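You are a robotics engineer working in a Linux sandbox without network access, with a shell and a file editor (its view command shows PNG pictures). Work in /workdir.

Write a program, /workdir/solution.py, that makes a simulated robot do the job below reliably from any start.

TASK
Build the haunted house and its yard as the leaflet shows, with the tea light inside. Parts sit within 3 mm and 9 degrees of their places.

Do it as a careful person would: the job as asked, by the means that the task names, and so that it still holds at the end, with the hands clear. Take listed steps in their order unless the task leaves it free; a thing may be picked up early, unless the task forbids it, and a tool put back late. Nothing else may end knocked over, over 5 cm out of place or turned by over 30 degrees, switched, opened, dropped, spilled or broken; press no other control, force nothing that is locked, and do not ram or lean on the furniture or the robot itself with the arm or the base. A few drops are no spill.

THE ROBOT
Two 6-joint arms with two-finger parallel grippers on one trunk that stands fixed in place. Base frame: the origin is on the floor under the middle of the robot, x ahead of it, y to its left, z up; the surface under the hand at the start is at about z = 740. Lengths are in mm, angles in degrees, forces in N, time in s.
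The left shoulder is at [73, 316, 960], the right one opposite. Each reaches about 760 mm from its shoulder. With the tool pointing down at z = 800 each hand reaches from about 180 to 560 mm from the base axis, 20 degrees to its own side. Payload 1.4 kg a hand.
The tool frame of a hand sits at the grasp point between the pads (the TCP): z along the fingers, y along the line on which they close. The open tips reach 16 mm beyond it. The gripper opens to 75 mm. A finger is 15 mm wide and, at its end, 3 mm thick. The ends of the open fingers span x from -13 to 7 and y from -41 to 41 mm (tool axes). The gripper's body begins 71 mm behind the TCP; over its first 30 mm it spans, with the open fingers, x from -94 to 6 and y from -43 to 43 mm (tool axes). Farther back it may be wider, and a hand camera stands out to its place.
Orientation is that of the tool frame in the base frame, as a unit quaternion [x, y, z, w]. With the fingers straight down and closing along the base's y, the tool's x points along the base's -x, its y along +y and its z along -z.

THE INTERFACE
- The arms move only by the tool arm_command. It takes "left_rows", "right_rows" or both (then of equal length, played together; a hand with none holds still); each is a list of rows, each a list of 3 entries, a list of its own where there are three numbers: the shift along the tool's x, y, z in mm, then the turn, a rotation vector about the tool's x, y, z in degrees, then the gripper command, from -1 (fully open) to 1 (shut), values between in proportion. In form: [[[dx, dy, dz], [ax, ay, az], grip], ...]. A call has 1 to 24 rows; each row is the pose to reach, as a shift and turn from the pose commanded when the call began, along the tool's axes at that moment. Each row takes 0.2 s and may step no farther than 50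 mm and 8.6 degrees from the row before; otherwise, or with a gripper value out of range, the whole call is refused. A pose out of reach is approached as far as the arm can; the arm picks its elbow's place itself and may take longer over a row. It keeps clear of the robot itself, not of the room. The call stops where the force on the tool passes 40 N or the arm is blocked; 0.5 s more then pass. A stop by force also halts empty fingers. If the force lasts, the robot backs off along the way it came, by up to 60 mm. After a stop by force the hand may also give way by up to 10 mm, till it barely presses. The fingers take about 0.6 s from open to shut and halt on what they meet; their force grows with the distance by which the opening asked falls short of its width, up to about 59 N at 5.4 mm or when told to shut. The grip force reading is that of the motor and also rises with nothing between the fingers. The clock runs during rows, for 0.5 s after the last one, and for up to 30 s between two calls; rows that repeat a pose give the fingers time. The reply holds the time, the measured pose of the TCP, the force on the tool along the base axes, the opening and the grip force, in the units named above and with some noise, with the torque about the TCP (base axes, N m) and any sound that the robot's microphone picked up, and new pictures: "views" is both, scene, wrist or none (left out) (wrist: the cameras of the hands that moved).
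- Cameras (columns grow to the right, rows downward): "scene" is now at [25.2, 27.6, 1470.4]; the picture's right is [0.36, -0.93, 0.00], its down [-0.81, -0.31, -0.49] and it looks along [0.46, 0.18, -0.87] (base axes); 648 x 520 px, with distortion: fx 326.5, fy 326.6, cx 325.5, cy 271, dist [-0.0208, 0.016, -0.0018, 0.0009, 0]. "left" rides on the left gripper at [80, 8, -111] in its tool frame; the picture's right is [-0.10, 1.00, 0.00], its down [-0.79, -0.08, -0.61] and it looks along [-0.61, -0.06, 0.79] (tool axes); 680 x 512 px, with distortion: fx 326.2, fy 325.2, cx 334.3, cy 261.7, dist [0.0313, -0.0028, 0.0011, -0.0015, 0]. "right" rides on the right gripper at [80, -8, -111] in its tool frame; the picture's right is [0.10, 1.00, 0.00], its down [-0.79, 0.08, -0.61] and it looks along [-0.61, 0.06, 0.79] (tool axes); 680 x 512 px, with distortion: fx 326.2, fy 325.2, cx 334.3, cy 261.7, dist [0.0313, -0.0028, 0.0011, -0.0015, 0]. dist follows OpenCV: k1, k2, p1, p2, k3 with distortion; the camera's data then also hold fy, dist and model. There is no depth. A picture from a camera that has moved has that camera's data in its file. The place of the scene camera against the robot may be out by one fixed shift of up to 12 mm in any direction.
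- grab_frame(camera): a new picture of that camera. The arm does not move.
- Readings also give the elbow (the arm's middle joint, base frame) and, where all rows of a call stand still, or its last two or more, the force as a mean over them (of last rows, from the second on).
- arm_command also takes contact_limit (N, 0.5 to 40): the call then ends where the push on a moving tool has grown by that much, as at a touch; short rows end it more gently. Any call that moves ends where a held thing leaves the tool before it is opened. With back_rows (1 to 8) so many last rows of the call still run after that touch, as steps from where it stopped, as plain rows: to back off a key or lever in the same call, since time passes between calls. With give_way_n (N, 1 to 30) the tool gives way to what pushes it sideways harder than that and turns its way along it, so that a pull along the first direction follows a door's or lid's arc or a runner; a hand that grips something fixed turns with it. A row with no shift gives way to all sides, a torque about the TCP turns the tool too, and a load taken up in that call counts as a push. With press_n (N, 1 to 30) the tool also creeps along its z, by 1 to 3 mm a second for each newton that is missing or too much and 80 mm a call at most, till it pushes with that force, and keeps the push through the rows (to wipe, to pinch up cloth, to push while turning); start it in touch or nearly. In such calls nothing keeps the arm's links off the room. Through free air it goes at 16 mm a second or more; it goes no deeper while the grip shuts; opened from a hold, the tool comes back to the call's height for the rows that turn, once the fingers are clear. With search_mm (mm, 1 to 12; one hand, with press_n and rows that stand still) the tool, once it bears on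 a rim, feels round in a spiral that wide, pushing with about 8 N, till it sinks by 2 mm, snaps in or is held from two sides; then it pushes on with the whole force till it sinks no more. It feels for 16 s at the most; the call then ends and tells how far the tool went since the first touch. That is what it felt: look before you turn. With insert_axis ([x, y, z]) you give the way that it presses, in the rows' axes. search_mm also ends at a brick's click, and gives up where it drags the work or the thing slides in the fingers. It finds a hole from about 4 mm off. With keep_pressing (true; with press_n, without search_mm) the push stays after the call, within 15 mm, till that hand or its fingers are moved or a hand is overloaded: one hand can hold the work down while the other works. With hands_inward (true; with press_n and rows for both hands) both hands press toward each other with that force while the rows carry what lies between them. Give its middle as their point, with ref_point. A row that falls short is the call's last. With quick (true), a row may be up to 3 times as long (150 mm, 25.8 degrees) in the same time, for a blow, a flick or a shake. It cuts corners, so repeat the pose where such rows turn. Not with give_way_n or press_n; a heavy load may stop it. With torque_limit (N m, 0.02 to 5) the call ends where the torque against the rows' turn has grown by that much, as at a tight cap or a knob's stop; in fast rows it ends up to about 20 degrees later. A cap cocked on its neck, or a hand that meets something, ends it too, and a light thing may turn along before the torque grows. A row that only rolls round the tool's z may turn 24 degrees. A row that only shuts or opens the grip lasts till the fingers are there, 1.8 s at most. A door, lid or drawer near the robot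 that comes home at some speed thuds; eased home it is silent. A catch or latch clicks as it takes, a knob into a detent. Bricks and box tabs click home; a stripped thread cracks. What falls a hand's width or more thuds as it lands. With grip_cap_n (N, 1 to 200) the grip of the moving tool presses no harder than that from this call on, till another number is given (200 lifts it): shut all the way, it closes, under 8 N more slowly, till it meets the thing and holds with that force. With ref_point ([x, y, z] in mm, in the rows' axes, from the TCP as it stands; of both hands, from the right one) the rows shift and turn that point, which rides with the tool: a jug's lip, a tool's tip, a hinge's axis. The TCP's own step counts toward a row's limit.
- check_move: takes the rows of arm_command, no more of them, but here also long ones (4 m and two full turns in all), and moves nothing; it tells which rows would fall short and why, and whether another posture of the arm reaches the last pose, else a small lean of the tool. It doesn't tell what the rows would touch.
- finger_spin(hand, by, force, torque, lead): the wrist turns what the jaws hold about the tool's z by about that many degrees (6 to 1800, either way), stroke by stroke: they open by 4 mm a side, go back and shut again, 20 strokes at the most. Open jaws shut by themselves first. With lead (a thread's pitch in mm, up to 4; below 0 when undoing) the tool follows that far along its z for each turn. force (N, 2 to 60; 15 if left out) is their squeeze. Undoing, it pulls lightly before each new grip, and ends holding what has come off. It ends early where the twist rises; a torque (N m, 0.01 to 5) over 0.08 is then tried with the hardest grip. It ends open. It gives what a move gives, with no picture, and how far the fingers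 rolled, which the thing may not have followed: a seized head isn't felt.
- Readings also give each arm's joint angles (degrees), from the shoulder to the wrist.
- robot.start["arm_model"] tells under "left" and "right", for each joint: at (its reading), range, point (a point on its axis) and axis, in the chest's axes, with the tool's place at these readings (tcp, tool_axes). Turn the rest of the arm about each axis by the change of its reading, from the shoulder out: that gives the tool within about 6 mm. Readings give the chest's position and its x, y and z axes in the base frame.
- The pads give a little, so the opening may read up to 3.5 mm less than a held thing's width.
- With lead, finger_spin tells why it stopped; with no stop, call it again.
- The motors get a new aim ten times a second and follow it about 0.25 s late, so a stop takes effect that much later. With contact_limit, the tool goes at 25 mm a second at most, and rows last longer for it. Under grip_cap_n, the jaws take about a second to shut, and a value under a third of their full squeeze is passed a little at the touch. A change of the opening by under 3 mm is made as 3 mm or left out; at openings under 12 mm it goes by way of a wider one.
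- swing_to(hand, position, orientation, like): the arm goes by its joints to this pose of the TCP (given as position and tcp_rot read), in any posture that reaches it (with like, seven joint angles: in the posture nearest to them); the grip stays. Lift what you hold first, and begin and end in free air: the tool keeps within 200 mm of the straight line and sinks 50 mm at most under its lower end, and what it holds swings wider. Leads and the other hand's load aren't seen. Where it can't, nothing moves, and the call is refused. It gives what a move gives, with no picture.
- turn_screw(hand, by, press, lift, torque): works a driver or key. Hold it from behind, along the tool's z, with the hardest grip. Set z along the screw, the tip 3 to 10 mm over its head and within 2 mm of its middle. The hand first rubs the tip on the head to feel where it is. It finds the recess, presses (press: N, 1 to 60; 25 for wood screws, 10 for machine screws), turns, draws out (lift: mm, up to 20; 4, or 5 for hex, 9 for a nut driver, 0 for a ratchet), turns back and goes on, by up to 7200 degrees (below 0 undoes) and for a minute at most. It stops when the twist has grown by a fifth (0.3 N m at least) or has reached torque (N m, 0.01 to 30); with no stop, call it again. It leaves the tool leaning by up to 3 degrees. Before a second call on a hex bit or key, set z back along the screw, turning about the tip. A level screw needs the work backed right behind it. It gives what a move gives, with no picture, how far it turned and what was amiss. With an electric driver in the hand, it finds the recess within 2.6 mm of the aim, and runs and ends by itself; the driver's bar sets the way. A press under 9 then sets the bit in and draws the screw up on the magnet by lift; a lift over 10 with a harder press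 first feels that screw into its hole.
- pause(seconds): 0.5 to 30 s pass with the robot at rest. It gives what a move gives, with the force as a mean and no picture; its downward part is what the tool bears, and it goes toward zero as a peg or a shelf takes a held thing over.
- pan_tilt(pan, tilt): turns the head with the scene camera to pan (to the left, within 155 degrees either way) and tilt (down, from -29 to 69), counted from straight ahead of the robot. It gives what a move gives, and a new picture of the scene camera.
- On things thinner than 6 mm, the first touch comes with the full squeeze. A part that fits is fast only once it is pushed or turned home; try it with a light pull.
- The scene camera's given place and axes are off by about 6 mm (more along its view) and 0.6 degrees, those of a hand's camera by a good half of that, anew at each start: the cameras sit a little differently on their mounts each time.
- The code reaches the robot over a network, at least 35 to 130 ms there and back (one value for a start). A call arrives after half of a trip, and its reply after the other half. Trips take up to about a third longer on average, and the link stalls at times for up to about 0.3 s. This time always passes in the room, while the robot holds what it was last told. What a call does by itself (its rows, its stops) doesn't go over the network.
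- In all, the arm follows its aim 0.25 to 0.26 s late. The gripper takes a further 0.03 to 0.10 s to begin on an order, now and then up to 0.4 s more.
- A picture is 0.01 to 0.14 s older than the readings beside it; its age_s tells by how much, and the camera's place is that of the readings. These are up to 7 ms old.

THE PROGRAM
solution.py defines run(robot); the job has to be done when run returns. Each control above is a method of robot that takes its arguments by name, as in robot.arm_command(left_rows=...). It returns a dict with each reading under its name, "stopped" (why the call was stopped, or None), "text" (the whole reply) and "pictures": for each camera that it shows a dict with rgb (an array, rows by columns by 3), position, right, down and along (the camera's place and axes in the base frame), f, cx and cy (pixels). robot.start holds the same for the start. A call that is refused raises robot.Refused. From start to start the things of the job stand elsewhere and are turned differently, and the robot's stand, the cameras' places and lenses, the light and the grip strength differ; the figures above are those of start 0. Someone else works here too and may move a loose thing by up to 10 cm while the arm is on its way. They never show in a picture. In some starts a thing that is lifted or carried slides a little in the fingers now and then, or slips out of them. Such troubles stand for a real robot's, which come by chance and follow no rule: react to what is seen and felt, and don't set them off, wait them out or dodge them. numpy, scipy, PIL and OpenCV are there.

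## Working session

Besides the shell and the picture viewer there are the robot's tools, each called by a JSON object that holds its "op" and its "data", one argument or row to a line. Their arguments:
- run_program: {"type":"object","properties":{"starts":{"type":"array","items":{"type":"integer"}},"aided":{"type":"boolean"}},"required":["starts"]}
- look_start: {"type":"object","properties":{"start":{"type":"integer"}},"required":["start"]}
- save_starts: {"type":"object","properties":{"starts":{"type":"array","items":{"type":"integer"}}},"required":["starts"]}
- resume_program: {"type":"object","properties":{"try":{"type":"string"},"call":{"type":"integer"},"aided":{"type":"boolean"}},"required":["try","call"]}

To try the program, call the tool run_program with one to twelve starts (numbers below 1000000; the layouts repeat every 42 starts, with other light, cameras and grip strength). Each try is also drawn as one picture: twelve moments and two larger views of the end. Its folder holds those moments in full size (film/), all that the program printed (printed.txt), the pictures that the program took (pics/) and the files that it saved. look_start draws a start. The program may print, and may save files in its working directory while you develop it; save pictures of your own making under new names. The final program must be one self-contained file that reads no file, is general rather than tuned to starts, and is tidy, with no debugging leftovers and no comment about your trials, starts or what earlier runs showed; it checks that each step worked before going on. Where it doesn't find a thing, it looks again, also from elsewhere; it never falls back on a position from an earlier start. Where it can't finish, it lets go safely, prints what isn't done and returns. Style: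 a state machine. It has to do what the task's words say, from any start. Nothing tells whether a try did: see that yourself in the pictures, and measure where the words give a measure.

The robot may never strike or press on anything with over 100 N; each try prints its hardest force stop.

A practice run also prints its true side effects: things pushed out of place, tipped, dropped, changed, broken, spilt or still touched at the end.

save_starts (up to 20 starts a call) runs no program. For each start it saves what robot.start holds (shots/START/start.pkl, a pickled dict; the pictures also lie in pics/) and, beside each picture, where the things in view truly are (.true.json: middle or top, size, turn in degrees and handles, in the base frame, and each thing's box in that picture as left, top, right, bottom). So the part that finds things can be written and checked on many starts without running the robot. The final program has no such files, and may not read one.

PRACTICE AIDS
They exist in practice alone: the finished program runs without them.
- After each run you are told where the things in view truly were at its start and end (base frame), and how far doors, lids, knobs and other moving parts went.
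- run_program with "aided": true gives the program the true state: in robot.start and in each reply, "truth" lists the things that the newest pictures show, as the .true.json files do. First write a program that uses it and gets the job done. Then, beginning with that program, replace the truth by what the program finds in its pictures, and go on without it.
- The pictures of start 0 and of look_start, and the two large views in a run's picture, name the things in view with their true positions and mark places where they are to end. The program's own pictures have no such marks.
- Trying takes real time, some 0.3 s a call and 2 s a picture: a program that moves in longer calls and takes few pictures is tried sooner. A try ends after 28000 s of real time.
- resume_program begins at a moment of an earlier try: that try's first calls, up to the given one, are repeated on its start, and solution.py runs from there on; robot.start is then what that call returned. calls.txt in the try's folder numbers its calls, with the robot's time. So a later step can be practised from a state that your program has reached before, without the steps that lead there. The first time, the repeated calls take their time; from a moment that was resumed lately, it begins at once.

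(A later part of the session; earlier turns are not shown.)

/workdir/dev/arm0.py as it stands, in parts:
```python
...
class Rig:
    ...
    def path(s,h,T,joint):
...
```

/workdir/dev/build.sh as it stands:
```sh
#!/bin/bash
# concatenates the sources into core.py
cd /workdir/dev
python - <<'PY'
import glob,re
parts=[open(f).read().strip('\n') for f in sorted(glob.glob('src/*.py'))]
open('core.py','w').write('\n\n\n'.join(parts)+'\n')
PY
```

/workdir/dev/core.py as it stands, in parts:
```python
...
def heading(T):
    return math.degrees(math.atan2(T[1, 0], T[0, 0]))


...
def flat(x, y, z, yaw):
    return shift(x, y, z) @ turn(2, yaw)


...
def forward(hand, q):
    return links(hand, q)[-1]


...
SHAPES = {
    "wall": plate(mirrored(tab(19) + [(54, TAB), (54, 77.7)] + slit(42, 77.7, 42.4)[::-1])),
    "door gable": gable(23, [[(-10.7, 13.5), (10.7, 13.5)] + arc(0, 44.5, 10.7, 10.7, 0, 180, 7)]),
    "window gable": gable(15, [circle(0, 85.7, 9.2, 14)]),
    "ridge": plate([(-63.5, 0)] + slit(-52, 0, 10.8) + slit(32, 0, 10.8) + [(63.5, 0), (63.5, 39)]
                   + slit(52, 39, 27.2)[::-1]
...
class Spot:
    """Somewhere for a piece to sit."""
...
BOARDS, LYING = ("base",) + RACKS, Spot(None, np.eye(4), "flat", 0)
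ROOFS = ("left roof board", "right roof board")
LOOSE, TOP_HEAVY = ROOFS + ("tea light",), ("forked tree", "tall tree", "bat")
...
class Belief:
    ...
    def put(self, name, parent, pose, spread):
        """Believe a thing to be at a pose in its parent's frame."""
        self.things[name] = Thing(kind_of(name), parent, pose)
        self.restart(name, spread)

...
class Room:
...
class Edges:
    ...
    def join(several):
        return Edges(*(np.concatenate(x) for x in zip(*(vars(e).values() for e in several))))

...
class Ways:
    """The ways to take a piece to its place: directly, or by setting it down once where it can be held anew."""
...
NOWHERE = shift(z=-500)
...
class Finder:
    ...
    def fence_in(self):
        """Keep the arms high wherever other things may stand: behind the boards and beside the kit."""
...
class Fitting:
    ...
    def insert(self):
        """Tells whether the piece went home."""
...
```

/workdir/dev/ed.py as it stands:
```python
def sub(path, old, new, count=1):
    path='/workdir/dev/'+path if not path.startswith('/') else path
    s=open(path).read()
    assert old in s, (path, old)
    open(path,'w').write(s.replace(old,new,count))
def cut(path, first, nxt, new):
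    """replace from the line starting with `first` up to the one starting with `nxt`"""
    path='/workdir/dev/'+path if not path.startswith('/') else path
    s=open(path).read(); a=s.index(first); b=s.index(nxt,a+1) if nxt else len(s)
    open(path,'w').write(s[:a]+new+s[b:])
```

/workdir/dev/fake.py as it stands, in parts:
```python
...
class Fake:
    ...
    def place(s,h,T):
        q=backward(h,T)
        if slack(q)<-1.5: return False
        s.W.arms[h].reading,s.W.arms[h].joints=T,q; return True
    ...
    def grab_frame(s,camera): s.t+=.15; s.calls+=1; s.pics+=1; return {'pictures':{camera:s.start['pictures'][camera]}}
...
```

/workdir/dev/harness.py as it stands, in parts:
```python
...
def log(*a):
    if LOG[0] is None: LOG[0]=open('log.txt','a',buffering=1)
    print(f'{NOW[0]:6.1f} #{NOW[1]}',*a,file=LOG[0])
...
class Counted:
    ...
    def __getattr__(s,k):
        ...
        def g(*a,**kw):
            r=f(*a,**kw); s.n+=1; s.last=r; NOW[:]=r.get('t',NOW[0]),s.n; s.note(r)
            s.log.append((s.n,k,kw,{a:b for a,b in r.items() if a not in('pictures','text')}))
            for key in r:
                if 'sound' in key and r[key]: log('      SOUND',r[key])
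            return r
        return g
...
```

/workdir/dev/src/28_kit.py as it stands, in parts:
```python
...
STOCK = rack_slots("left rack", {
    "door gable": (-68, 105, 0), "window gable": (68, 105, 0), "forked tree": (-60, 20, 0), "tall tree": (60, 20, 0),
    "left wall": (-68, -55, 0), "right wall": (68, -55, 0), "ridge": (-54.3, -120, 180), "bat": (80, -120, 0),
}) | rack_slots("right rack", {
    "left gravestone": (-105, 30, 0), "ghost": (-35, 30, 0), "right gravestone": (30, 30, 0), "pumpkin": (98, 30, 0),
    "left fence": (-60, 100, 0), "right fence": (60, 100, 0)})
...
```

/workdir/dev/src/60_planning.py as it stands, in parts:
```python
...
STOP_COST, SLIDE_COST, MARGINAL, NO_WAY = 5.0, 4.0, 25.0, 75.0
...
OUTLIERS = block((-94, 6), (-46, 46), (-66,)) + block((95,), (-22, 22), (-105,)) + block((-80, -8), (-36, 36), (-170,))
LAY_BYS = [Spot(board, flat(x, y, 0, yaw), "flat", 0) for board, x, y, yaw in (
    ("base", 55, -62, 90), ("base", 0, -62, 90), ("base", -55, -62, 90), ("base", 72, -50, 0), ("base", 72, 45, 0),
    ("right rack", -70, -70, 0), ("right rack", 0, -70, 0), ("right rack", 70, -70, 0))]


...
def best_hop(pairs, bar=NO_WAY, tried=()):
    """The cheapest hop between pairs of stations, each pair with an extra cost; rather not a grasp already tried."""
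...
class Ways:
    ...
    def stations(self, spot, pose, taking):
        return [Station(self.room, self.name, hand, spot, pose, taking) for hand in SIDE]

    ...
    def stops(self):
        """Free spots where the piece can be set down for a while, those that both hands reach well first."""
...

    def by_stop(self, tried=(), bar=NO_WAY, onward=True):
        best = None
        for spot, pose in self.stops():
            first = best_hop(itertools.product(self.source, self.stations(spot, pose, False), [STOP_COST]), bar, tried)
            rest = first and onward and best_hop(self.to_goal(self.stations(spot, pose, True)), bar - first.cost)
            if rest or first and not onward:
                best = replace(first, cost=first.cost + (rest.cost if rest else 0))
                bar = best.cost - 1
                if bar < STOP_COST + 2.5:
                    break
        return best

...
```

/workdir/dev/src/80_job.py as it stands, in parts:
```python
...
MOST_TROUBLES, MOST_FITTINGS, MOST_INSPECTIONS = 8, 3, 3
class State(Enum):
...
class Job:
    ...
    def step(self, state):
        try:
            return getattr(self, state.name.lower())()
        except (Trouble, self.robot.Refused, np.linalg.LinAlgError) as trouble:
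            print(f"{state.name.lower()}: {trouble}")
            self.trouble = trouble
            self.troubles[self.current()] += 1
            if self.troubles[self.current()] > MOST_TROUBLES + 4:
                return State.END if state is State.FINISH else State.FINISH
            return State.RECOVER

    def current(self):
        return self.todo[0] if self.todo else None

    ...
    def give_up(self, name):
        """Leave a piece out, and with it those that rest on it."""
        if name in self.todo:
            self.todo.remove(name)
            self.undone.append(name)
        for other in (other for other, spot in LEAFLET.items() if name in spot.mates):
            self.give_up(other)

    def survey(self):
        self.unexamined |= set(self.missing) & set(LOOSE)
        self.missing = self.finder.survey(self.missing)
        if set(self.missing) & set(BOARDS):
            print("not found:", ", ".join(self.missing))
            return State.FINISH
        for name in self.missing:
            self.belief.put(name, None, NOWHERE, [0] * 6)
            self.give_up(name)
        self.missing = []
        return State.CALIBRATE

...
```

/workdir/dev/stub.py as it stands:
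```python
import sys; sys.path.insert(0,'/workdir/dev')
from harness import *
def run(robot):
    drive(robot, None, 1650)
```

{"op": "resume_program", "data": {
  "try": "027_start350",
  "call": 198,
  "aided": true
}}

```text
start 350: the program ran to its end; ended at 433 s after 20 calls; force stops 0; side effects: hh back is still touched; picture: runs/028_start350/film.png
truly, at the start (base frame, mm): yard base middle [586.0, -40.0, 746.0], turned -89.0 degrees; side wall middle [485.0, 299.0, 783.0], turned -88.0 degrees; side wall middle [489.0, 163.0, 783.0], turned -88.0 degrees; window gable middle [649.0, 168.0, 805.0], turned -88.0 degrees; door gable middle [645.0, 304.0, 805.0], turned -88.0 degrees; chimney ridge middle [420.0, 284.0, 775.0], turned -88.0 degrees; bat cutout middle [424.0, 149.0, 765.0], turned -88.0 degrees; forked tree middle [560.0, 294.0, 800.0], turned -88.0 degrees; tall tree middle [564.0, 174.0, 805.0], turned -88.0 degrees; gravestone cutout middle [547.0, -211.0, 768.0], turned -91.0 degrees; gravestone cutout middle [545.0, -346.0, 768.0], turned -91.0 degrees; ghost cutout middle [546.0, -281.0, 777.0], turned -91.0 degrees; yard pumpkin middle [544.0, -414.0, 770.0], turned -91.0 degrees; picket fence middle [616.0, -257.0, 767.0], turned -91.0 degrees; picket fence middle [615.0, -377.0, 767.0], turned -91.0 degrees; roof board middle [405.0, -195.0, 763.0], turned 154.0 degrees
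truly, at the end (base frame, mm): yard base middle [468.0, -18.0, 746.0], turned -79.0 degrees; side wall middle [495.0, 66.0, 783.0], turned 11.0 degrees; side wall middle [511.0, -16.0, 783.0], turned 11.0 degrees; window gable middle [544.0, 33.0, 869.0], turned -79.0 degrees; door gable middle [571.0, 352.0, 805.0], turned -74.0 degrees; chimney ridge middle [359.0, 277.0, 775.0], turned -74.0 degrees; bat cutout middle [396.0, 148.0, 765.0], turned -74.0 degrees; forked tree middle [492.0, 321.0, 800.0], turned -74.0 degrees; tall tree middle [525.0, 206.0, 805.0], turned -74.0 degrees; gravestone cutout middle [504.0, -196.0, 768.0], turned -90.0 degrees; picket fence middle [574.0, -242.0, 767.0], turned -90.0 degrees; picket fence middle [573.0, -361.0, 767.0], turned -90.0 degrees; roof board middle [388.0, 34.0, 762.0], turned -167.0 degrees; roof board middle [352.0, -326.0, 763.0], turned 81.0 degrees; battery tea light middle [503.0, 24.0, 762.0], turned -104.0 degrees; figure rack middle [473.0, -301.0, 746.0], turned -90.0 degrees
409.6 None [('yard base', [468.0, -18.0, 746.0], -79.0, 0), ('roof board', [388.0, 34.0, 762.0], -167.0, 0)]
None None [('yard base', [468.0, -18.0, 746.0], -79.0, 0), ('roof board', [388.0, 34.0, 762.0], -167.0, 0), ('roof board', [352.0, -326.0, 763.0], 81.0, 0)]
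410.7 None
None None [('yard base', [468.0, -18.0, 746.0], -79.0, 0), ('roof board', [388.0, 34.0, 762.0], -167.0, 0), ('roof board', [352.0, -326.0, 763.0], 81.0, 0)]
411.9 None
None None [('yard base', [468.0, -18.0, 746.0], -79.0, 0), ('roof board', [388.0, 34.0, 762.0], -167.0, 0), ('roof board', [352.0, -326.0, 763.0], 81.0, 0)]
413.0 None
None None [('yard base', [468.0, -18.0, 746.0], -79.0, 0), ('roof board', [388.0, 34.0, 762.0], -167.0, 0), ('roof board', [352.0, -326.0, 763.0], 81.0, 0)]
414.2 None
None None [('yard base', [468.0, -18.0, 746.0], -79.0, 0), ('roof board', [388.0, 34.0, 762.0], -167.0, 0), ('roof board', [352.0, -326.0, 763.0], 81.0, 0)]
415.3 None
None None [('yard base', [468.0, -18.0, 746.0], -79.0, 0), ('roof board', [388.0, 34.0, 762.0], -167.0, 0), ('roof board', [352.0, -326.0, 763.0], 81.0, 0)]
418.9 None
None None [('yard base', [468.0, -18.0, 746.0], -79.0, 0), ('roof board', [388.0, 34.0, 762.0], -167.0, 0), ('roof board', [352.0, -326.0, 763.0], 81.0, 0)]
422.6 None
None None [('yard base', [468.0, -18.0, 746.0], -79.0, 0), ('roof board', [388.0, 34.0, 762.0], -167.0, 0), ('roof board', [352.0, -326.0, 763.0], 81.0, 0)]
426.2 None
None None [('yard base', [468.0, -18.0, 746.0], -79.0, 0), ('roof board', [388.0, 34.0, 762.0], -167.0, 0), ('roof board', [352.0, -326.0, 763.0], 81.0, 0)]
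429.8 None
None None [('yard base', [468.0, -18.0, 746.0], -79.0, 0), ('roof board', [388.0, 34.0, 762.0], -167.0, 0), ('roof board', [352.0, -326.0, 763.0], 81.0, 0)]
433.4 None
```

```bash
cd /workdir; cat > solution.py <<'E'
def run(robot):
    def show(r):
        print(r.get('t'), r.get('heard'), [(x['name'], x['centre'], x.get('yaw'), x.get('tilt')) for x in r.get('truth') or [] if 'roof' in x['name'] or 'base' in x['name'] or 'window' in x['name']])
    show(robot.start)
    print(robot.start['text'][:1500])
    for i in range(3):
        show(robot.grab_frame(camera='scene'))
        r = robot.pause(seconds=0.5)
        print(r.get('t'), r.get('heard'))
E
```

```text
(no output)
```

{"op": "resume_program", "data": {
  "try": "027_start350",
  "call": 202,
  "aided": true
}}

```text
start 350: the program ran to its end; ended at 418 s after 6 calls; force stops 0; side effects: hh roof on the floor; hh back is still touched; picture: runs/029_start350/film.png
truly, at the start (base frame, mm): yard base middle [586.0, -40.0, 746.0], turned -89.0 degrees; side wall middle [485.0, 299.0, 783.0], turned -88.0 degrees; side wall middle [489.0, 163.0, 783.0], turned -88.0 degrees; window gable middle [649.0, 168.0, 805.0], turned -88.0 degrees; door gable middle [645.0, 304.0, 805.0], turned -88.0 degrees; chimney ridge middle [420.0, 284.0, 775.0], turned -88.0 degrees; bat cutout middle [424.0, 149.0, 765.0], turned -88.0 degrees; forked tree middle [560.0, 294.0, 800.0], turned -88.0 degrees; tall tree middle [564.0, 174.0, 805.0], turned -88.0 degrees; gravestone cutout middle [547.0, -211.0, 768.0], turned -91.0 degrees; gravestone cutout middle [545.0, -346.0, 768.0], turned -91.0 degrees; ghost cutout middle [546.0, -281.0, 777.0], turned -91.0 degrees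; yard pumpkin middle [544.0, -414.0, 770.0], turned -91.0 degrees; picket fence middle [616.0, -257.0, 767.0], turned -91.0 degrees; picket fence middle [615.0, -377.0, 767.0], turned -91.0 degrees; roof board middle [405.0, -195.0, 763.0], turned 154.0 degrees
truly, at the end (base frame, mm): yard base middle [468.0, -18.0, 746.0], turned -79.0 degrees; side wall middle [495.0, 66.0, 783.0], turned 11.0 degrees; side wall middle [511.0, -17.0, 783.0], turned 11.0 degrees; window gable middle [544.0, 32.0, 832.0], turned -79.0 degrees; door gable middle [571.0, 352.0, 805.0], turned -74.0 degrees; chimney ridge middle [359.0, 277.0, 775.0], turned -74.0 degrees; bat cutout middle [396.0, 148.0, 765.0], turned -74.0 degrees; forked tree middle [492.0, 321.0, 800.0], turned -74.0 degrees; tall tree middle [525.0, 206.0, 805.0], turned -74.0 degrees; gravestone cutout middle [504.0, -196.0, 768.0], turned -90.0 degrees; gravestone cutout middle [503.0, -330.0, 768.0], turned -90.0 degrees; ghost cutout middle [504.0, -266.0, 777.0], turned -90.0 degrees; yard pumpkin middle [503.0, -399.0, 770.0], turned -90.0 degrees; picket fence middle [574.0, -242.0, 767.0], turned -90.0 degrees; picket fence middle [573.0, -361.0, 767.0], turned -90.0 degrees; roof board middle [376.0, -63.0, 10.0], turned 28.0 degrees
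414.3 thud [('yard base', [468.0, -18.0, 746.0], -79.0, 0), ('window gable', [544.0, 32.0, 833.0], -79.0, 0), ('roof board', [350.0, -77.0, 33.0], 26.0, 118)]
t: 414.3
left_position: [542.6, 37.1, 879.1]
left_tcp_rot: [0.591, 0.725, -0.235, 0.263]
left_contact_force: [6.3, -2.0, 2.1]
left_moment: [-0.02, 0.07, -0.01]
left_grip_width: 3.1
left_gripper_force: 54.1
left_joint angles: [21.6, 51.6, 0.0, 57.5, 46.8, 55.4, -49.1]
left_elbow: [271.1, 216.8, 1123.9]
right_position: [478.5, -61.5, 871.6]
right_tcp_rot: [0.295, 0.728, 0.597, 0.162]
right_contact_force: [-1.1, -1.2, 0.4]
right_moment: [-0.03, 0.02, -0.03]
right_grip_width: 46.9
right_gripper_force: 0.0
right_joint angles: [13.1, 41.1, 0.0, 129.3, -63.1, 51.6, 86.0]
right_elbow: [248.9, -256.0, 1159.1]
left joints allow a turn about the tool's z of: [60.0, -170.0]
chest position: [-0.1, 0.1, 960.1]
chest axes: [[1.0, 0.0, 0.0], [0.0, 1.0, 0.0], [0.0, 0.0, 1.0]]
head pan, tilt: [-7.1, 48.7]
heard: thud
None None [('yard base', [468.0, -18.0, 746.0], -79.0, 0), ('window gable', [544.0, 32.0, 833.0], -79.0, 0), ('roof board', [360.0, -74.0, 23.0], 25.0, 141)]
415.4 None
None None [('yard base', [468.0, -18.0, 746.0], -79.0, 0), ('window gable', [544.0, 32.0, 832.0], -79.0, 0), ('roof board', [376.0, -63.0, 10.0], 28.0, 180)]
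416.6 None
None None [('yard base', [468.0, -18.0, 746.0], -79.0, 0), ('window gable', [544.0, 32.0, 832.0], -79.0, 0), ('roof board', [376.0, -63.0, 10.0], 28.0, 180)]
417.7 None
```

```bash
cd /workdir; cp dev/stub.py solution.py; cd dev; cat plan.py; sed -n 1,134p src/28_kit.py | grep -nE "STOCK|rack|LOOSE|LYING|poses_at" ; grep -n "def poses_at" -A14 src/28_kit.py; grep -n "def lying_on" -A10 src/35_room.py; python3 -c "
from load import *
for k in ('rack','base','roof board','tea light'):
    if k in SHAPES: print(k,SHAPES[k][0].box.tolist())
print({n:s.place[:2,3].tolist() for n,s in STOCK.items()})"
```

```text
"""planning only: pieces are teleported"""
from fake import *
def plan(k,seed=0,show=False):
    R=Fake(k,seed); J=R.job=Job(R); B=J.belief; W=R.W; B.x[:len(W.x)-W.x.size]=B.x[:0]
    for key in B.blocks:
        if isinstance(key,tuple): B.x[B.blocks[key]]=W.x[W.blocks[key]]
    for n in SEARCHES: B.put(n,None,W.pose(n),[1]*6)
    for h in SIDE: B.arms[h].joints=PARKED; B.arms[h].reading=forward(h,PARKED)
    J.finder.fence_in(); P=J.planner; t0=time.process_time(); notes=[]; b0=B.pose('base'); todo=list(J.todo)
    def do(h):
        B.put(h.start.name,h.end.spot.board,h.end.pose,[1]*6); J.spots[h.start.name]=h.end.spot
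    def short(n): return ''.join(w[0] for w in n.split()[:-1])+n.split()[-1][:5]
    def arrange(todo):
        for _ in range(8):
            sl=P.rack_slide(todo,J.finder.front) or P.base_slide(todo,J.finder.front)
            if sl is None: break
            board,goal,hop=sl.board,sl.goal,P.handle(sl)
            for _ in range(3):
                for n in P.swept(sl): do(P.next_hop(n,[],aside=True)); notes.append('aside:'+short(n))
            d=goal[:2,3]-B.pose(board)[:2,3]; notes.append(f'{short(board)}({d[0]:.0f},{d[1]:.0f},{heading(inv(B.pose(board))@goal):.0f};{short(hop.start.name)}{hop.cost:.0f})')
            for n in Room(B).lying_on(board): B.put(n,None,goal@inv(B.pose(board))@B.pose(n),[1]*6)
            B.put(board,None,goal,[1]*6); P.slid[board]+=1
    try: arrange(todo)
    except Trouble as e: notes.append('FAIL '+str(e))
    t1=time.process_time()
    for j,name in enumerate(todo):
        again=False
        for i in range(5):
            try:
                o=P.in_the_way(name); h=P.next_hop(o or name,[],aside=bool(o)); do(h)
            except Trouble as e:
                if again: notes.append('FAIL:'+short(name)); break
                again=True; notes.append('|')
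                try: arrange(todo[j:])
                except Trouble as e: notes.append('FAIL '+str(e))
                continue
            if h.end.spot is LEAFLET[name]:
                if 4<h.start.grasps[h.index].width and name not in LOOSE: notes.append('E:'+short(name))
                if h.cost>6: notes.append(f'{short(name)}={h.cost:.0f}')
                break
            notes.append(('aside:'+short(o)) if o else f'stop:{short(name)}{h.cost:.0f}')
        else: notes.append('FAIL:loop')
    print(f'{k:2d} base {b0[0,3]:.0f},{b0[1,3]:.0f},{heading(b0):.0f} front {J.finder.front:.0f} cpu {t1-t0:.0f}+{time.process_time()-t1:.0f}',*notes,flush=True)
    return J
if __name__=='__main__':
    for a in sys.argv[1:]: plan(int(a))
18:def rack_slots(rack, places):
19:    return {name: Spot(rack, flat(x, y, -RACK_DEPTH, yaw), "slot", RACK_DEPTH) for name, (x, y, yaw) in places.items()}
22:STOCK = rack_slots("left rack", {
25:}) | rack_slots("right rack", {
29:RACKS, WALLS, GABLES = ("left rack", "right rack"), ("left wall", "right wall"), ("window gable", "door gable")
30:BOARDS, LYING = ("base",) + RACKS, Spot(None, np.eye(4), "flat", 0)
32:LOOSE, TOP_HEAVY = ROOFS + ("tea light",), ("forked tree", "tall tree", "bat")
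55:def poses_at(spot, name):
55:def poses_at(spot, name):
56-    """The poses, in the board's frame, in which a piece sits rightly at a spot."""
57-    if kind_of(name) == "tea light":
58-        yaws = range(0, 360, 45)
59-    else:
60-        yaws = (0,) if spot is LEAFLET[name] and kind_of(name) in ("ridge", "roof board") else (0, 180)
61-    return [spot.place @ turn(2, yaw) for yaw in yaws]
62-
63-
64-def half_foot(name):
65-    """Half the length of the part of a plate that stands in a slot."""
66-    outline = SHAPES[kind_of(name)][0].outline
67-    return outline[outline[:, 1] < 3, 0].max()
68-
69-
39:    def lying_on(self, board):
40-        """The loose things that lie on a board."""
41-        size = SHAPES[kind_of(board)][0].box[1, :2]
42-        return [name for name in LOOSE if self.belief.things[name].parent is None
43-                and (abs((inv(self.poses[board]) @ self.poses[name])[:2, 3]) < size).all()]
44-
45-    def moved(self, board, pose):
46-        """The room after a board has moved, with what is on it."""
47-        move = pose @ inv(self.poses[board])
48-        return self.with_poses({name: move @ self.poses[name]
49-                                for name in [board, *self.belief.children(board), *self.lying_on(board)]})
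rack [[-130.0, -145.0, -12.0], [130.0, 145.0, 0.0]]
base [[-114.0, -110.0, -12.0], [114.0, 110.0, 0.0]]
roof board [[-32.1, -52.0, 0.0], [43.4, 52.0, 4.0]]
tea light [[-19.0, -19.0, 0.0], [19.0, 19.0, 18.0]]
{'door gable': [-68.0, 105.0], 'window gable': [68.0, 105.0], 'forked tree': [-60.0, 20.0], 'tall tree': [60.0, 20.0], 'left wall': [-68.0, -55.0], 'right wall': [68.0, -55.0], 'ridge': [-54.3, -120.0], 'bat': [80.0, -120.0], 'left gravestone': [-105.0, 30.0], 'ghost': [-35.0, 30.0], 'right gravestone': [30.0, 30.0], 'pumpkin': [98.0, 30.0], 'left fence': [-60.0, 100.0], 'right fence': [60.0, 100.0]}
```

```bash
cd /workdir/dev; python3 - <<'E'
from ed import *
sub('src/60_planning.py','''LAY_BYS = [Spot(board, flat(x, y, 0, yaw), "flat", 0) for board, x, y, yaw in (
    ("base", 55, -62, 90), ("base", 0, -62, 90), ("base", -55, -62, 90), ("base", 72, -50, 0), ("base", 72, 45, 0),
    ("right rack", -70, -70, 0), ("right rack", 0, -70, 0), ("right rack", 70, -70, 0))]
''','''LAY_BYS = [Spot(board, flat(x, y, 0, yaw), "flat", 0) for board, places in (
    ("base", [(55, -62, 90), (0, -62, 90), (-55, -62, 90), (72, -50, 0), (72, 45, 0)]),
    ("right rack", [(x, y, yaw) for y, yaw in ((-62, 0), (-45, 90)) for x in (-75, -38, 0, 38, 75)])) for x, y, yaw in places]
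''')
sub('src/60_planning.py','''    def by_stop(self, tried=(), bar=NO_WAY, onward=True):
        best = None
        for spot, pose in self.stops():
            first = best_hop(itertools.product(self.source, self.stations(spot, pose, False), [STOP_COST]), bar, tried)
''','''    def by_stop(self, tried=(), bar=NO_WAY, onward=True):
        """The best hop to a stop. A thing that is to stay there a while is rather not left on the base."""
        best = None
        for spot, pose in self.stops():
            extra = STOP_COST * (4 if spot.board == "base" and not onward else 1)
            first = best_hop(itertools.product(self.source, self.stations(spot, pose, False), [extra]), bar, tried)
''')
sub('plan.py','''        B.put(h.start.name,h.end.spot.board,h.end.pose,[1]*6); J.spots[h.start.name]=h.end.spot
''','''        sp=h.end.spot; J.spots[h.start.name]=sp
        if sp.joint=='flat': B.put(h.start.name,None,B.pose(sp.board)@h.end.pose,[1]*6); notes.append(f'@{sp.board[0]}{sp.place[0,3]:.0f},{sp.place[1,3]:.0f}')
        else: B.put(h.start.name,sp.board,h.end.pose,[1]*6)
''')
E
./build.sh; (python3 plan.py $(seq 0 2 41) > /tmp/p0.txt 2>&1 & python3 plan.py $(seq 1 2 41) > /tmp/p1.txt 2>&1; wait); sort -n /tmp/p0.txt /tmp/p1.txt | cut -c1-250
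```

```text
 0 base 504,149,-89 front 290 cpu 16+2 base(-90,20,-10;base3) E:ridge ridge=6 stop:pumpk5 stop:ghost5
 1 base 390,17,-93 front 162 cpu 16+4 lrack(39,0,-7;rwall1) bat=6 stop:ftree6 stop:pumpk5
 2 base 486,149,-90 front 263 cpu 20+3 base(-120,0,10;base2) stop:pumpk5 stop:ghost6
 3 base 503,67,-86 front 338 cpu 46+4 lrack(-39,-15,0;rwall1) @b55,-62 aside:tlight rrack(-22,0,-7;rgrave1) stop:wgable7 stop:ftree8 stop:pumpk5
 4 base 425,60,-90 front 219 cpu 4+3 stop:ftree5 stop:pumpk5
 5 base 450,129,-177 front 316 cpu 41+9 lrack(-39,0,-7;rwall1) base(-60,-20,0;base2) @b0,-62 stop:lrboard11 stop:lgrave14 E:lgrave lgrave=7 stop:pumpk14 E:pumpk pumpk=8 stop:ghost6 stop:lfence6
 6 base 425,60,-90 front 225 cpu 4+3 stop:ftree5 stop:pumpk5
 7 base 406,-34,-88 front 227 cpu 5+5 @b72,45 stop:lrboard9 stop:ftree5 stop:pumpk5
 8 base 475,10,-90 front 290 cpu 5+5 stop:wgable7 @b0,-62 stop:lrboard9 stop:ftree5 stop:pumpk6 stop:ghost6
 9 base 478,8,-89 front 276 cpu 4+4 stop:wgable7 @b55,-62 stop:lrboard8 stop:ftree5 stop:pumpk6 stop:ghost6
10 base 525,110,-90 front 328 cpu 52+3 lrack(-39,15,14;rwall1) base(-90,0,0;base2) stop:ftree5 stop:pumpk5
11 base 500,45,10 front 323 cpu 43+8 @r-75,-62 aside:rrboard base(-120,0,10;base2) stop:lgrave11 E:lgrave lgrave=6 E:rgrave rgrave=8 stop:ghost5
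12 base 392,64,-95 front 290 cpu 5+4 stop:ftree5 stop:pumpk5
13 base 383,63,-87 front 215 cpu 5+4 stop:pumpk5 stop:ghost6
14 base 586,-40,-89 front 369 cpu 51+3 lrack(-39,15,14;rwall1) rrack(-39,0,-0;rgrave1) @r-75,-62 aside:lrboard base(-120,0,10;base3) @b55,-62 stop:lrboard8 stop:ftree5
15 base 389,52,-88 front 282 cpu 5+4 stop:ftree7 stop:pumpk5 ghost=7
16 base 496,60,-85 front 291 cpu 5+5 @b55,-62 stop:tlight8 wgable=7 @b55,-62 stop:lrboard8 stop:ftree7 pumpk=6
17 base 447,68,-87 front 220 cpu 4+3 E:ridge ridge=6 stop:ftree5 stop:pumpk5
18 base 465,15,10 front 340 cpu 63+7 lrack(-32,28,-7;rwall1) base(-60,0,0;base2) @b72,-50 stop:rrboard10 stop:lgrave11 E:lgrave lgrave=6 E:rgrave rgrave=7 stop:ghost5
19 base 457,163,-94 front 286 cpu 4+3 E:ridge ridge=9 stop:pumpk5 stop:ghost5
20 base 498,3,-88 front 271 cpu 3+3 stop:wgable9 stop:ftree6 stop:ghost6
21 base 455,167,-89 front 240 cpu 3+2 E:ridge ridge=6 stop:pumpk5
22 base 535,162,-92 front 337 cpu 46+6 lrack(-39,0,-0;lwall1) base(-90,0,-0;base6) @r-75,-62 stop:tlight8 E:ridge ridge=7 stop:pumpk5 stop:ghost5 lfence=6
23 base 303,15,94 front 190 cpu 4+3 ridge=6 bat=8 stop:pumpk6
24 base 443,115,178 front 289 cpu 56+12 base(-90,0,-0;base2) @b55,-62 stop:lrboard10 stop:lgrave12 E:lgrave lgrave=6 E:rgrave rgrave=9 stop:ghost6 | base(60,-20,-0;ghost2)
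25 base 383,-49,-5 front 233 cpu 37+3 @r-75,-62 aside:rrboard base(-30,20,10;base2) E:rgrave rgrave=7 stop:ghost7
26 base 425,-40,-90 front 232 cpu 5+4 @b55,-62 stop:lrboard8 stop:ftree5 stop:pumpk5
27 base 394,65,-90 front 180 cpu 14+3 lrack(39,-15,0;lwall1) stop:ftree5 stop:pumpk5
28 base 551,16,-96 front 339 cpu 47+4 lrack(-39,15,14;lwall1) base(-90,20,10;base3) @b55,-62 stop:lrboard8 stop:ftree5 stop:ghost6
29 base 491,109,-95 front 279 cpu 5+6 @b55,-62 stop:tlight8 stop:wgable10 stop:ridge9 stop:ftree6 stop:pumpk5
30 base 470,119,-89 front 267 cpu 6+7 @b55,-62 stop:tlight8 stop:ftree6 stop:pumpk5
31 base 539,-42,4 front 311 cpu 42+8 @r-75,-62 aside:rrboard base(-150,0,10;base2) stop:lgrave11 E:lgrave lgrave=6 E:rgrave rgrave=7 stop:ghost10
32 base 454,108,-91 front 263 cpu 7+8 @b55,-62 stop:tlight9 E:ridge ridge=7 stop:ftree5 stop:pumpk5
33 base 488,5,-91 front 336 cpu 19+4 lrack(-39,0,-0;rwall1) stop:wgable8 @b55,-62 stop:lrboard8 stop:ftree5 stop:pumpk6 stop:ghost6
34 base 471,51,-92 front 267 cpu 4+3 stop:ftree5 stop:pumpk5
35 base 410,11,-81 front 224 cpu 5+4 @b55,-62 stop:lrboard10 stop:ftree5
36 base 500,109,-89 front 286 cpu 25+4 @b55,-62 aside:rrboard base(-120,0,-0;base3) @r-75,-62 stop:lrboard8 stop:pumpk5
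37 base 491,167,-87 front 275 cpu 7+7 E:ridge ridge=9 @r-75,-45 stop:rrboard9 stop:ftree9 stop:pumpk5
38 base 508,-2,-89 front 278 cpu 7+7 stop:wgable10 stop:ridge10 @b55,-62 stop:lrboard8 stop:ftree6 stop:pumpk9 stop:ghost5
39 base 458,12,-89 front 271 cpu 4+4 @b55,-62 stop:lrboard8 stop:ftree5 stop:pumpk5 stop:ghost6
40 base 443,22,-91 front 286 cpu 5+5 @b72,-50 stop:lrboard8 stop:ftree5 stop:pumpk5 stop:ghost6
41 base 525,110,-90 front 318 cpu 18+2 base(-150,0,0;base2) stop:pumpk5
```

```bash
cd /workdir/dev; cat ../solution.py; cat > /tmp/q.py <<'E'
import sys; sys.path.insert(0,'/workdir/dev')
from fake import *
for k in (36,3):
    R=Fake(k,0); J=R.job=Job(R); B=J.belief; W=R.W
    for key in B.blocks:
        if isinstance(key,tuple): B.x[B.blocks[key]]=W.x[W.blocks[key]]
    for n in SEARCHES: B.put(n,None,W.pose(n),[1]*6)
    for h in SIDE: B.arms[h].joints=PARKED; B.arms[h].reading=forward(h,PARKED)
    J.finder.fence_in()
    rk=B.pose('right rack'); print(k,'rack',rk[:2,3],heading(rk))
    for n in LOOSE: T=inv(rk)@B.pose(n); print('  ',n,T[:2,3],round(heading(T)))
    name='right roof board' if k==36 else 'tea light'
    w=Ways(Room(B),J.spots,name)
    for spot,pose in w.stops():
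        h=best_hop(itertools.product(w.source,w.stations(spot,pose,False),[5]))
        if k==36 or heading(inv(spot.place)@pose)==0: print('    ',spot.board,spot.place[:2,3],round(heading(pose)),h and (round(float(h.cost),1),h.start.hand))
E
python3 /tmp/q.py
```

```text
import sys; sys.path.insert(0,'/workdir/dev')
from harness import *
def run(robot):
    drive(robot, None, 1650)
36 rack [ 438.13 -158.5 ] -92.1427844137897
   left roof board [ 52.7  -77.94] -143
   right roof board [-117.57 -121.01] -111
   tea light [-71.09 -24.41] 92
     base [ 55. -62.] 90 (7.1, 'left')
     base [ 55. -62.] -90 (7.0, 'left')
     base [ 72. -50.] 0 (7.0, 'left')
     base [ 72. -50.] 180 (7.0, 'left')
     base [  0. -62.] 90 (7.1, 'left')
     base [  0. -62.] -90 (7.0, 'left')
     base [-55. -62.] 90 (7.0, 'left')
     base [-55. -62.] -90 (7.0, 'left')
     base [72. 45.] 0 (7.4, 'left')
     base [72. 45.] 180 (8.2, 'right')
3 rack [ 491.41 -210.83] -86.23813613761686
   left roof board [ 11.43 -70.23] 0
   right roof board [-81.01 -70.1 ] 0
   tea light [ 107.42 -158.61] 86
     base [ 55. -62.] 90 (5.0, 'right')
     base [  0. -62.] 90 (5.2, 'right')
     base [ 72. -50.] 0 (5.0, 'right')
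     base [-55. -62.] 90 (7.5, 'right')
     base [72. 45.] 0 (8.1, 'right')
```

```bash
cd /workdir/dev; python3 - <<'E'
from ed import *
sub('src/80_job.py','''            self.trouble = trouble
            self.troubles[self.current()] += 1
            if self.troubles[self.current()] > MOST_TROUBLES + 4:
''','''            self.trouble = trouble
            blamed = trouble.name if isinstance(trouble, Missing) and trouble.name in LOOSE else self.current()
            self.troubles[blamed] += 1
            if self.troubles[blamed] > MOST_TROUBLES + 4:
''')
sub('src/80_job.py','''    def survey(self):
        self.unexamined |= set(self.missing) & set(LOOSE)
        self.missing = self.finder.survey(self.missing)
        if set(self.missing) & set(BOARDS):
            print("not found:", ", ".join(self.missing))
            return State.FINISH
        for name in self.missing:
            self.belief.put(name, None, NOWHERE, [0] * 6)
            self.give_up(name)
        self.missing = []
''','''    def write_off(self, name):
        print("not found:", name)
        self.belief.put(name, None, NOWHERE, [0] * 6)
        self.give_up(name)

    def survey(self):
        hopeless = [name for name in self.missing if name in LOOSE and self.troubles[name] >= MOST_TROUBLES]
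        self.unexamined |= set(self.missing) & set(LOOSE)
        lost = self.finder.survey([name for name in self.missing if name not in hopeless])
        if set(lost) & set(BOARDS):
            print("not found:", ", ".join(lost))
            return State.FINISH
        for name in lost + hopeless:
            self.write_off(name)
        self.missing = []
''')
sub('src/80_job.py','''        self.belief.put(name, None, NOWHERE, [0] * 6)
        self.give_up(name)
        return State.PLAN
''','''        self.write_off(name)
        return State.PLAN
''')
sub('harness.py','''            for key in r:
                if 'sound' in key and r[key]: log('      SOUND',r[key])
''','''            if r.get('heard'): log('      SOUND',r['heard'])
''')
E
./build.sh; cat src/50_moving.py; cat src/35_room.py | sed -n 1,193p
```

```text
# --------------------------------------------------------------------------
# Moving the arms
# --------------------------------------------------------------------------

STICTION = np.array([0.09, 0.42, 0.22, 0.2, 0.1, 0.3])  # how far each joint trails its command while it moves
STIFFNESS = np.array([80, 80, 80, 12, 10, 10]) * 1000 * math.pi / 180  # N mm per degree


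class Trouble(Exception):
    """A step did not go as it should."""


class NoRoute(Trouble):
    """An arm cannot get there; it has touched nothing."""


def between(A, B, step=49.0, turn_step=8.4):
    """Poses on the straight way from A to B, without A."""
    d = untwist(inv(A) @ B)
    count = max(1, math.ceil(norm(d[:3]) / step), math.ceil(norm(d[3:]) / turn_step))
    return ramp(A, B, count)


def lead(move):
    """What the joints' commands must be ahead by, against their friction, for a move of the joints."""
    return STICTION * np.clip(move / 0.08, -1, 1)


def ramp(A, B, count):
    return list(A @ twist(np.arange(1, count + 1)[:, None] / count * untwist(inv(A) @ B)))


class Arms:
    def __init__(self, robot, belief, rng):
        self.robot, self.belief, self.rng = robot, belief, rng
        belief.read(robot.start)
        self.aims = {hand: arm.reading for hand, arm in belief.arms.items()}
        self.grips = {hand: -1.0 for hand in SIDE}

    def play(self, hand, aims, **options):
        """Lead a hand through poses given as the arm reads them."""
        aims = [pose for A, B in zip([self.aims[hand], *aims], aims) for pose in between(A, B)]
        for first in range(0, len(aims), 24):
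            some = aims[first:first + 24]
            steps = untwist(inv(self.aims[hand]) @ np.array(some))
            rows = [[step[:3].tolist(), step[3:].tolist(), self.grips[hand]] for step in steps]
            reply = self.robot.arm_command(**{hand + "_rows": rows}, **options)
            self.belief.read(reply)
            short = next((reply[key] for key in reply if "reach" in key), None)
            self.aims[hand] = self.belief.arms[hand].reading if short or reply["stopped"] else some[-1]
            if short:
                raise NoRoute(f"the {hand} arm fell short: {short}")
            if reply["stopped"]:
                raise Trouble(f"the {hand} arm stopped: {reply['stopped']}")

    def set_opening(self, hand, opening):
        """The jaws go to this opening with the hand's next move."""
        self.grips[hand] = 1 - 2 * opening / FULL_OPENING

    def jaws(self, hand, opening, **options):
        self.set_opening(hand, opening)
        self.play(hand, [self.aims[hand]] * 2, **options)

    def posture_for(self, hand, goal):
        """The posture for a true tool pose, or for one a little short of it."""
        for short in (0, 2, 4):
            posture = self.belief.posture(hand, drawn_in(hand, goal, short))
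            if slack(posture) > -1:
                return posture
        raise NoRoute(f"a pose is out of the {hand} arm's reach")

    def travel(self, hand, posture, insist=False, step=45.0):
        """Go to a posture round all obstacles; if it insists, also by a narrow way."""
        room = Room(self.belief)
        room.openings[hand] = max(room.openings[hand], (1 - self.grips[hand]) * FULL_OPENING / 2)
        route = room.route(hand, posture, self.rng) or insist and room.route(hand, posture, self.rng, 4.0)
        if not route:
            raise NoRoute(f"no free way for the {hand} arm")
        aims, last = [], posture_of(hand, self.aims[hand])
        for q in route:
            fine = forward(hand, last + np.linspace(0, 1, 41)[:, None] * (q - last))
            distances, angles = gap(fine[:-1], fine[1:])
            along = np.r_[0, np.cumsum(np.maximum(distances / step, angles / 7.5))]
            parts = np.interp(np.linspace(0, along[-1], math.ceil(along[-1]) + 2)[1:], along, np.linspace(0, 1, 41))
            aims += list(forward(hand, last + parts[:, None] * (q - last)))
            aims.append(aims[-1])
            last = q
        self.play(hand, aims)

    def park(self, hand, posture=PARKED):
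        if abs(self.belief.arms[hand].joints - posture).max() > 3:
            self.travel(hand, posture, posture is PARKED)

    def park_both(self):
        """One arm may be in the other's way, so each gets a second turn."""
        for hand in SIDE:
            with suppress(NoRoute):
                self.park(hand)
        for hand in SIDE:
            self.park(hand)

    def go(self, hand, goal, then=()):
        """Travel to a true tool pose. The other arm makes way for it, and for the poses that follow."""
        posture, other = self.posture_for(hand, goal), OTHER[hand]
        for aside in (self.belief.arms[other].joints, HOME, PARKED):
            room = Room(self.belief).suppose(other, self.belief.tools(other, aside))
            if aside is PARKED or room.from_other_arm(hand, np.array([goal, *then])).min() > 22:
                try:
                    self.park(other, aside)
                    return self.travel(hand, posture, aside is PARKED)
                except NoRoute:
                    if aside is PARKED:
                        raise

    def slide(self, hand, *goals, step=15.0):
        """Go straight to each of some true tool poses."""
        aims, last = [], posture_of(hand, self.belief.arms[hand].reading)
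        for goal in goals:
            wanted = self.posture_for(hand, goal)
            start, end = forward(hand, np.array([last, wanted]) + lead(wanted - last))
            aims += [start] + between(start, end, step, 3.0)
            last = wanted
        self.play(hand, aims)

    def settle(self, hand, goal, tolerance, frame=np.eye(4), tries=4):
        """Correct the tool's pose until a frame that rides on it is where it should be."""
        for _ in range(tries):
            if (abs(untwist(inv(goal @ frame) @ self.belief.pose(hand) @ frame)[:3]) < tolerance).all():
                return
            self.slide(hand, goal)

    def bearing(self, hand, goal, force, point, way=(0, 0, 0)):
        """The command under which the tool, at a true pose and about to move a short way, exerts a force at a point."""
        wanted = self.posture_for(hand, goal)
        moved = apply(forward(hand, wanted + np.vstack([np.zeros(6), 0.01 * np.eye(6)])), apply(inv(goal), [point]))[:, 0]
        torques = (moved[1:] - moved[0]) @ force / math.radians(0.01)
        return forward(hand, wanted + lead(self.posture_for(hand, shift(*way) @ goal) - wanted) + torques / STIFFNESS)

    def relax(self, hand):
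        """Stop pushing, and stay where the arm is."""
        self.play(hand, ramp(self.aims[hand], self.belief.arms[hand].reading, 2))
# --------------------------------------------------------------------------
# The room at one moment: what is in the way of a hand or of a camera
# --------------------------------------------------------------------------

FAR = 30.0  # clearances are not told apart beyond this
ROBOT_BOXES = np.array([[(-90, -450, 790), (170, 450, 866)], [(-70, -30, 860), (10, 50, 1600)]], float)
HOME = np.array([-8, -5, 100, 62, 90, -8.0])
PARKED = np.array([-45, -10, 100, 70, 90, 0.0])


def box_distance(points, box):
    beyond = np.maximum(box[0] - points, points - box[1])
    return norm(np.maximum(beyond, 0)) + np.minimum(beyond.max(-1), 0)


class Room:
    def __init__(self, belief):
        self.belief = belief
        self.poses = {name: belief.pose(name) for name in belief.things}
        self.tools = {hand: belief.pose(hand) for hand in SIDE}
        self.postures = {hand: arm.joints for hand, arm in belief.arms.items()}
        self.openings = {hand: arm.opening for hand, arm in belief.arms.items()}
        self.loads = {hand: belief.children(hand) for hand in SIDE}
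        self.keep_out = list(belief.keep_out)

    def suppose(self, hand, tool, opening=None):
        """Imagine a hand, with its load, at another pose."""
        for name in self.loads[hand]:
            self.poses[name] = tool @ inv(self.tools[hand]) @ self.poses[name]
        self.tools[hand], self.postures[hand] = tool, np.nan_to_num(self.belief.postures(hand, tool))
        self.openings[hand] = self.openings[hand] if opening is None else opening
        return self

    def with_poses(self, poses):
        room = copy.copy(self)
        room.poses = self.poses | poses
        return room

    def lying_on(self, board):
        """The loose things that lie on a board."""
        size = SHAPES[kind_of(board)][0].box[1, :2]
        return [name for name in LOOSE if self.belief.things[name].parent is None
                and (abs((inv(self.poses[board]) @ self.poses[name])[:2, 3]) < size).all()]

    def moved(self, board, pose):
        """The room after a board has moved, with what is on it."""
        move = pose @ inv(self.poses[board])
        return self.with_poses({name: move @ self.poses[name]
                                for name in [board, *self.belief.children(board), *self.lying_on(board)]})

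    def emptied(self):
        """The room with nothing in the hands."""
        room = copy.copy(self)
        room.loads = {hand: [] for hand in SIDE}
        return room

    def solids(self, skip=()):
        return [(name, prism, pose @ prism.frame) for name, pose in self.poses.items() if name not in skip
                for prism in SHAPES[kind_of(name)]]

    def distances(self, points, skip=()):
        """Distance of each point (n, 3) to the things and to the table."""
        least = np.minimum(points[:, 2] - TABLE_Z, FAR)
        for _, prism, frame in self.solids(skip):
            corners = apply(frame, block(*prism.box.T))
            low, high = corners.min(0) - FAR, corners.max(0) + FAR
            near = np.flatnonzero(points[:, 2] < high[2])
            near = near[((points[near] > low) & (points[near] < high)).all(1)]
            least[near] = np.minimum(least[near], prism.distance(apply(inv(frame), points[near])))
        return least

    def skin(self, hand, opening):
        """Points on a hand and its load, in the tool's frame."""
        return np.concatenate([hand_skin(hand, round(opening))] + [
            apply(inv(self.tools[hand]) @ self.poses[name], SKINS[kind_of(name)]) for name in self.loads[hand]])

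    def balls(self, hand, tools):
        return arm_balls(links(hand, np.nan_to_num(self.belief.postures(hand, tools))))

    def clearance(self, hand, tools, opening=None, skip=(), alone=False, rough=False):
        """Least room round an arm, its hand and its load, for each of an array of tool poses."""
        opening = self.openings[hand] if opening is None else opening
        skin = self.skin(hand, opening)
        skip = [*skip, *self.loads[hand], *(self.loads[OTHER[hand]] if alone else ())]
        points = apply(tools, skin[::3] if rough else skin)
        least = self.distances(points.reshape(-1, 3), skip).reshape(points.shape[:2]).min(1)
        few = points[:, ::1 if rough else 3]
        balls = self.balls(hand, tools)
        boxes = [(np.eye(4), box) for box in ROBOT_BOXES] + self.keep_out
        for frame, box in boxes:
            least = np.minimum(least, box_distance(apply(inv(frame), few), box).min(1))
        for frame, box in boxes + [(frame, prism.box) for _, prism, frame in self.solids(skip)]:
            least = np.minimum(least, (box_distance(apply(inv(frame), balls[:, 2:]), box) - ARM_RADII[2:]).min(1))
        own = norm(few[:, :, None] - balls[:, None, :10]) - ARM_RADII[:10] + 10
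        least = np.minimum(least, own.min((1, 2)))
        return least if alone else np.minimum(least, self._from_other_arm(hand, few, balls))

    def from_other_arm(self, hand, tools):
        return self._from_other_arm(hand, apply(tools, self.skin(hand, self.openings[hand])[::3]), self.balls(hand, tools))

    def _from_other_arm(self, hand, points, balls):
        other = OTHER[hand]
        theirs = arm_balls(links(other, self.postures[other]))
        between_arms = norm(balls[:, :, None] - theirs) - ARM_BERTHS[:, None] - ARM_BERTHS
        least = np.minimum(between_arms.min((1, 2)), (norm(points[:, :, None] - theirs) - ARM_BERTHS).min((1, 2)))
        for hull, frame in hand_solids(other, self.openings[other]):
            back = inv(self.tools[other] @ frame)
            least = np.minimum(least, hull.distance(apply(back, points)).min(1))
            least = np.minimum(least, (hull.distance(apply(back, balls)) - ARM_BERTHS).min(1))
        return least - 10

    def hidden(self, points, eye, camera, skip=(), snug=()):
        """Which points an eye does not see. Things in `snug` may touch the points."""
        hidden = np.zeros(len(points), bool)
        for name, prism, frame in self.solids(skip):
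            back = inv(frame)
            hidden |= prism.hides(apply(back, points), apply(back, [eye])[0], -0.35 if name in snug else 1.0)
        for box in ROBOT_BOXES[:1]:
            hidden |= np.less(*ray_in_box(points, eye, box))
        for hand in SIDE:
            for hull, frame in hand_solids(hand, self.openings[hand])[:-2 if hand == camera else None]:
                back = inv(self.tools[hand] @ frame)
                hidden |= hull.hides(apply(back, points), apply(back, [eye])[0], 1.0 if hand == camera else 2.5)
            balls = arm_balls(links(hand, self.postures[hand])) - eye
            ways = points - eye
            along = np.clip(ways @ balls.T / (ways**2).sum(1)[:, None], 0, 1)
            hidden |= (norm(along[..., None] * ways[:, None] - balls) < ARM_RADII).any(1)
        return hidden

    def edges_seen(self, name, view, camera, lens):
        """The edges of a thing that a camera at the pose `view` shows."""
        pose = self.poses[name]
        edges = facing_edges(SHAPES[kind_of(name)], (inv(pose) @ view)[:3, 3])
        points = apply(inv(view) @ pose, edges.points)
        edges = edges[lens.shows(lens.project(points)) & (points[:, 2] > 30)]
        snug = [self.belief.things[name].parent, *BOARDS]
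        return edges[~self.hidden(apply(pose, edges.points), view[:3, 3], camera, [name], snug)]

    def route(self, hand, goal, rng, margin=14.0):
        """Postures that lead to the goal with room to spare, or None."""
        ends = np.array([self.postures[hand], goal])
        tools = self.belief.tools(hand, ends)
        at_ends = self.clearance(hand, tools)

        def free(a, b):
            count = int(way_length(hand, a, b) / 14) + 2
            way = self.belief.tools(hand, a + np.linspace(0, 1, count)[:, None] * (b - a))
            need = np.minimum(margin, np.min([at_ends[i] - 2 + 0.15 * gap(tools[i], way)[0] for i in (0, 1)], 0))
            return all((self.clearance(hand, way[k::3]) >= need[k::3]).all() for k in range(min(3, count)))

        nodes = [*ends, HOME]
        for q, tool in zip(ends, tools):
            nodes += [q - (0, lift, 0, 0, 0, 0) for lift in (7, 18, 35)]
            nodes += [self.belief.postures(hand, T) for T in (shift(z=40) @ tool, shift(z=100) @ tool, tool @ shift(z=-50))]
        known = {}
        for _ in range(4):
            nodes = nodes[:2] + [q for q in nodes[2:] if slack(q) > 0.5]
            way = lazy_search(np.array(nodes), free, known)
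            if way is not None:
                return [nodes[i] for i in way[1:]]
            more = ends[rng.integers(0, 2, 40)] + rng.normal(0, 18, (40, 6)) - (0, 15, 0, 0, 0, 0)
            more = more[slack(more) > 2]
            nodes += list(more[self.clearance(hand, self.belief.tools(hand, more)) > margin][:8])
        return None


def way_length(hand, a, b):
    """About how far the hand's farthest point goes between two postures."""
    way = forward(hand, a + np.linspace(0, 1, 5)[:, None] * (b - a))
    distances, angles = gap(way[:-1], way[1:])
    return distances.sum() + 1.5 * angles.sum()


def lazy_search(nodes, free, known, most=40):
    """Shortest way from node 0 to node 1; only the links that it would use are checked."""
    lengths = norm((nodes[:, None] - nodes) * (1, 1, 1, 0.6, 0.6, 0.4)) + 5
    for _ in range(most):
        for (i, j), is_free in known.items():
            lengths[i, j] = lengths[j, i] = lengths[i, j] if is_free else np.inf
        costs, before = dijkstra(lengths, indices=0, return_predecessors=True)
        if np.isinf(costs[1]):
            return None
        way = [1]
        while way[0] != 0:
            way.insert(0, before[way[0]])
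        for link in (tuple(sorted(pair)) for pair in zip(way, way[1:])):
            if link not in known:
                known[link] = free(nodes[link[0]], nodes[link[1]])
            if not known[link]:
                break
        else:
            return way
    return None
```

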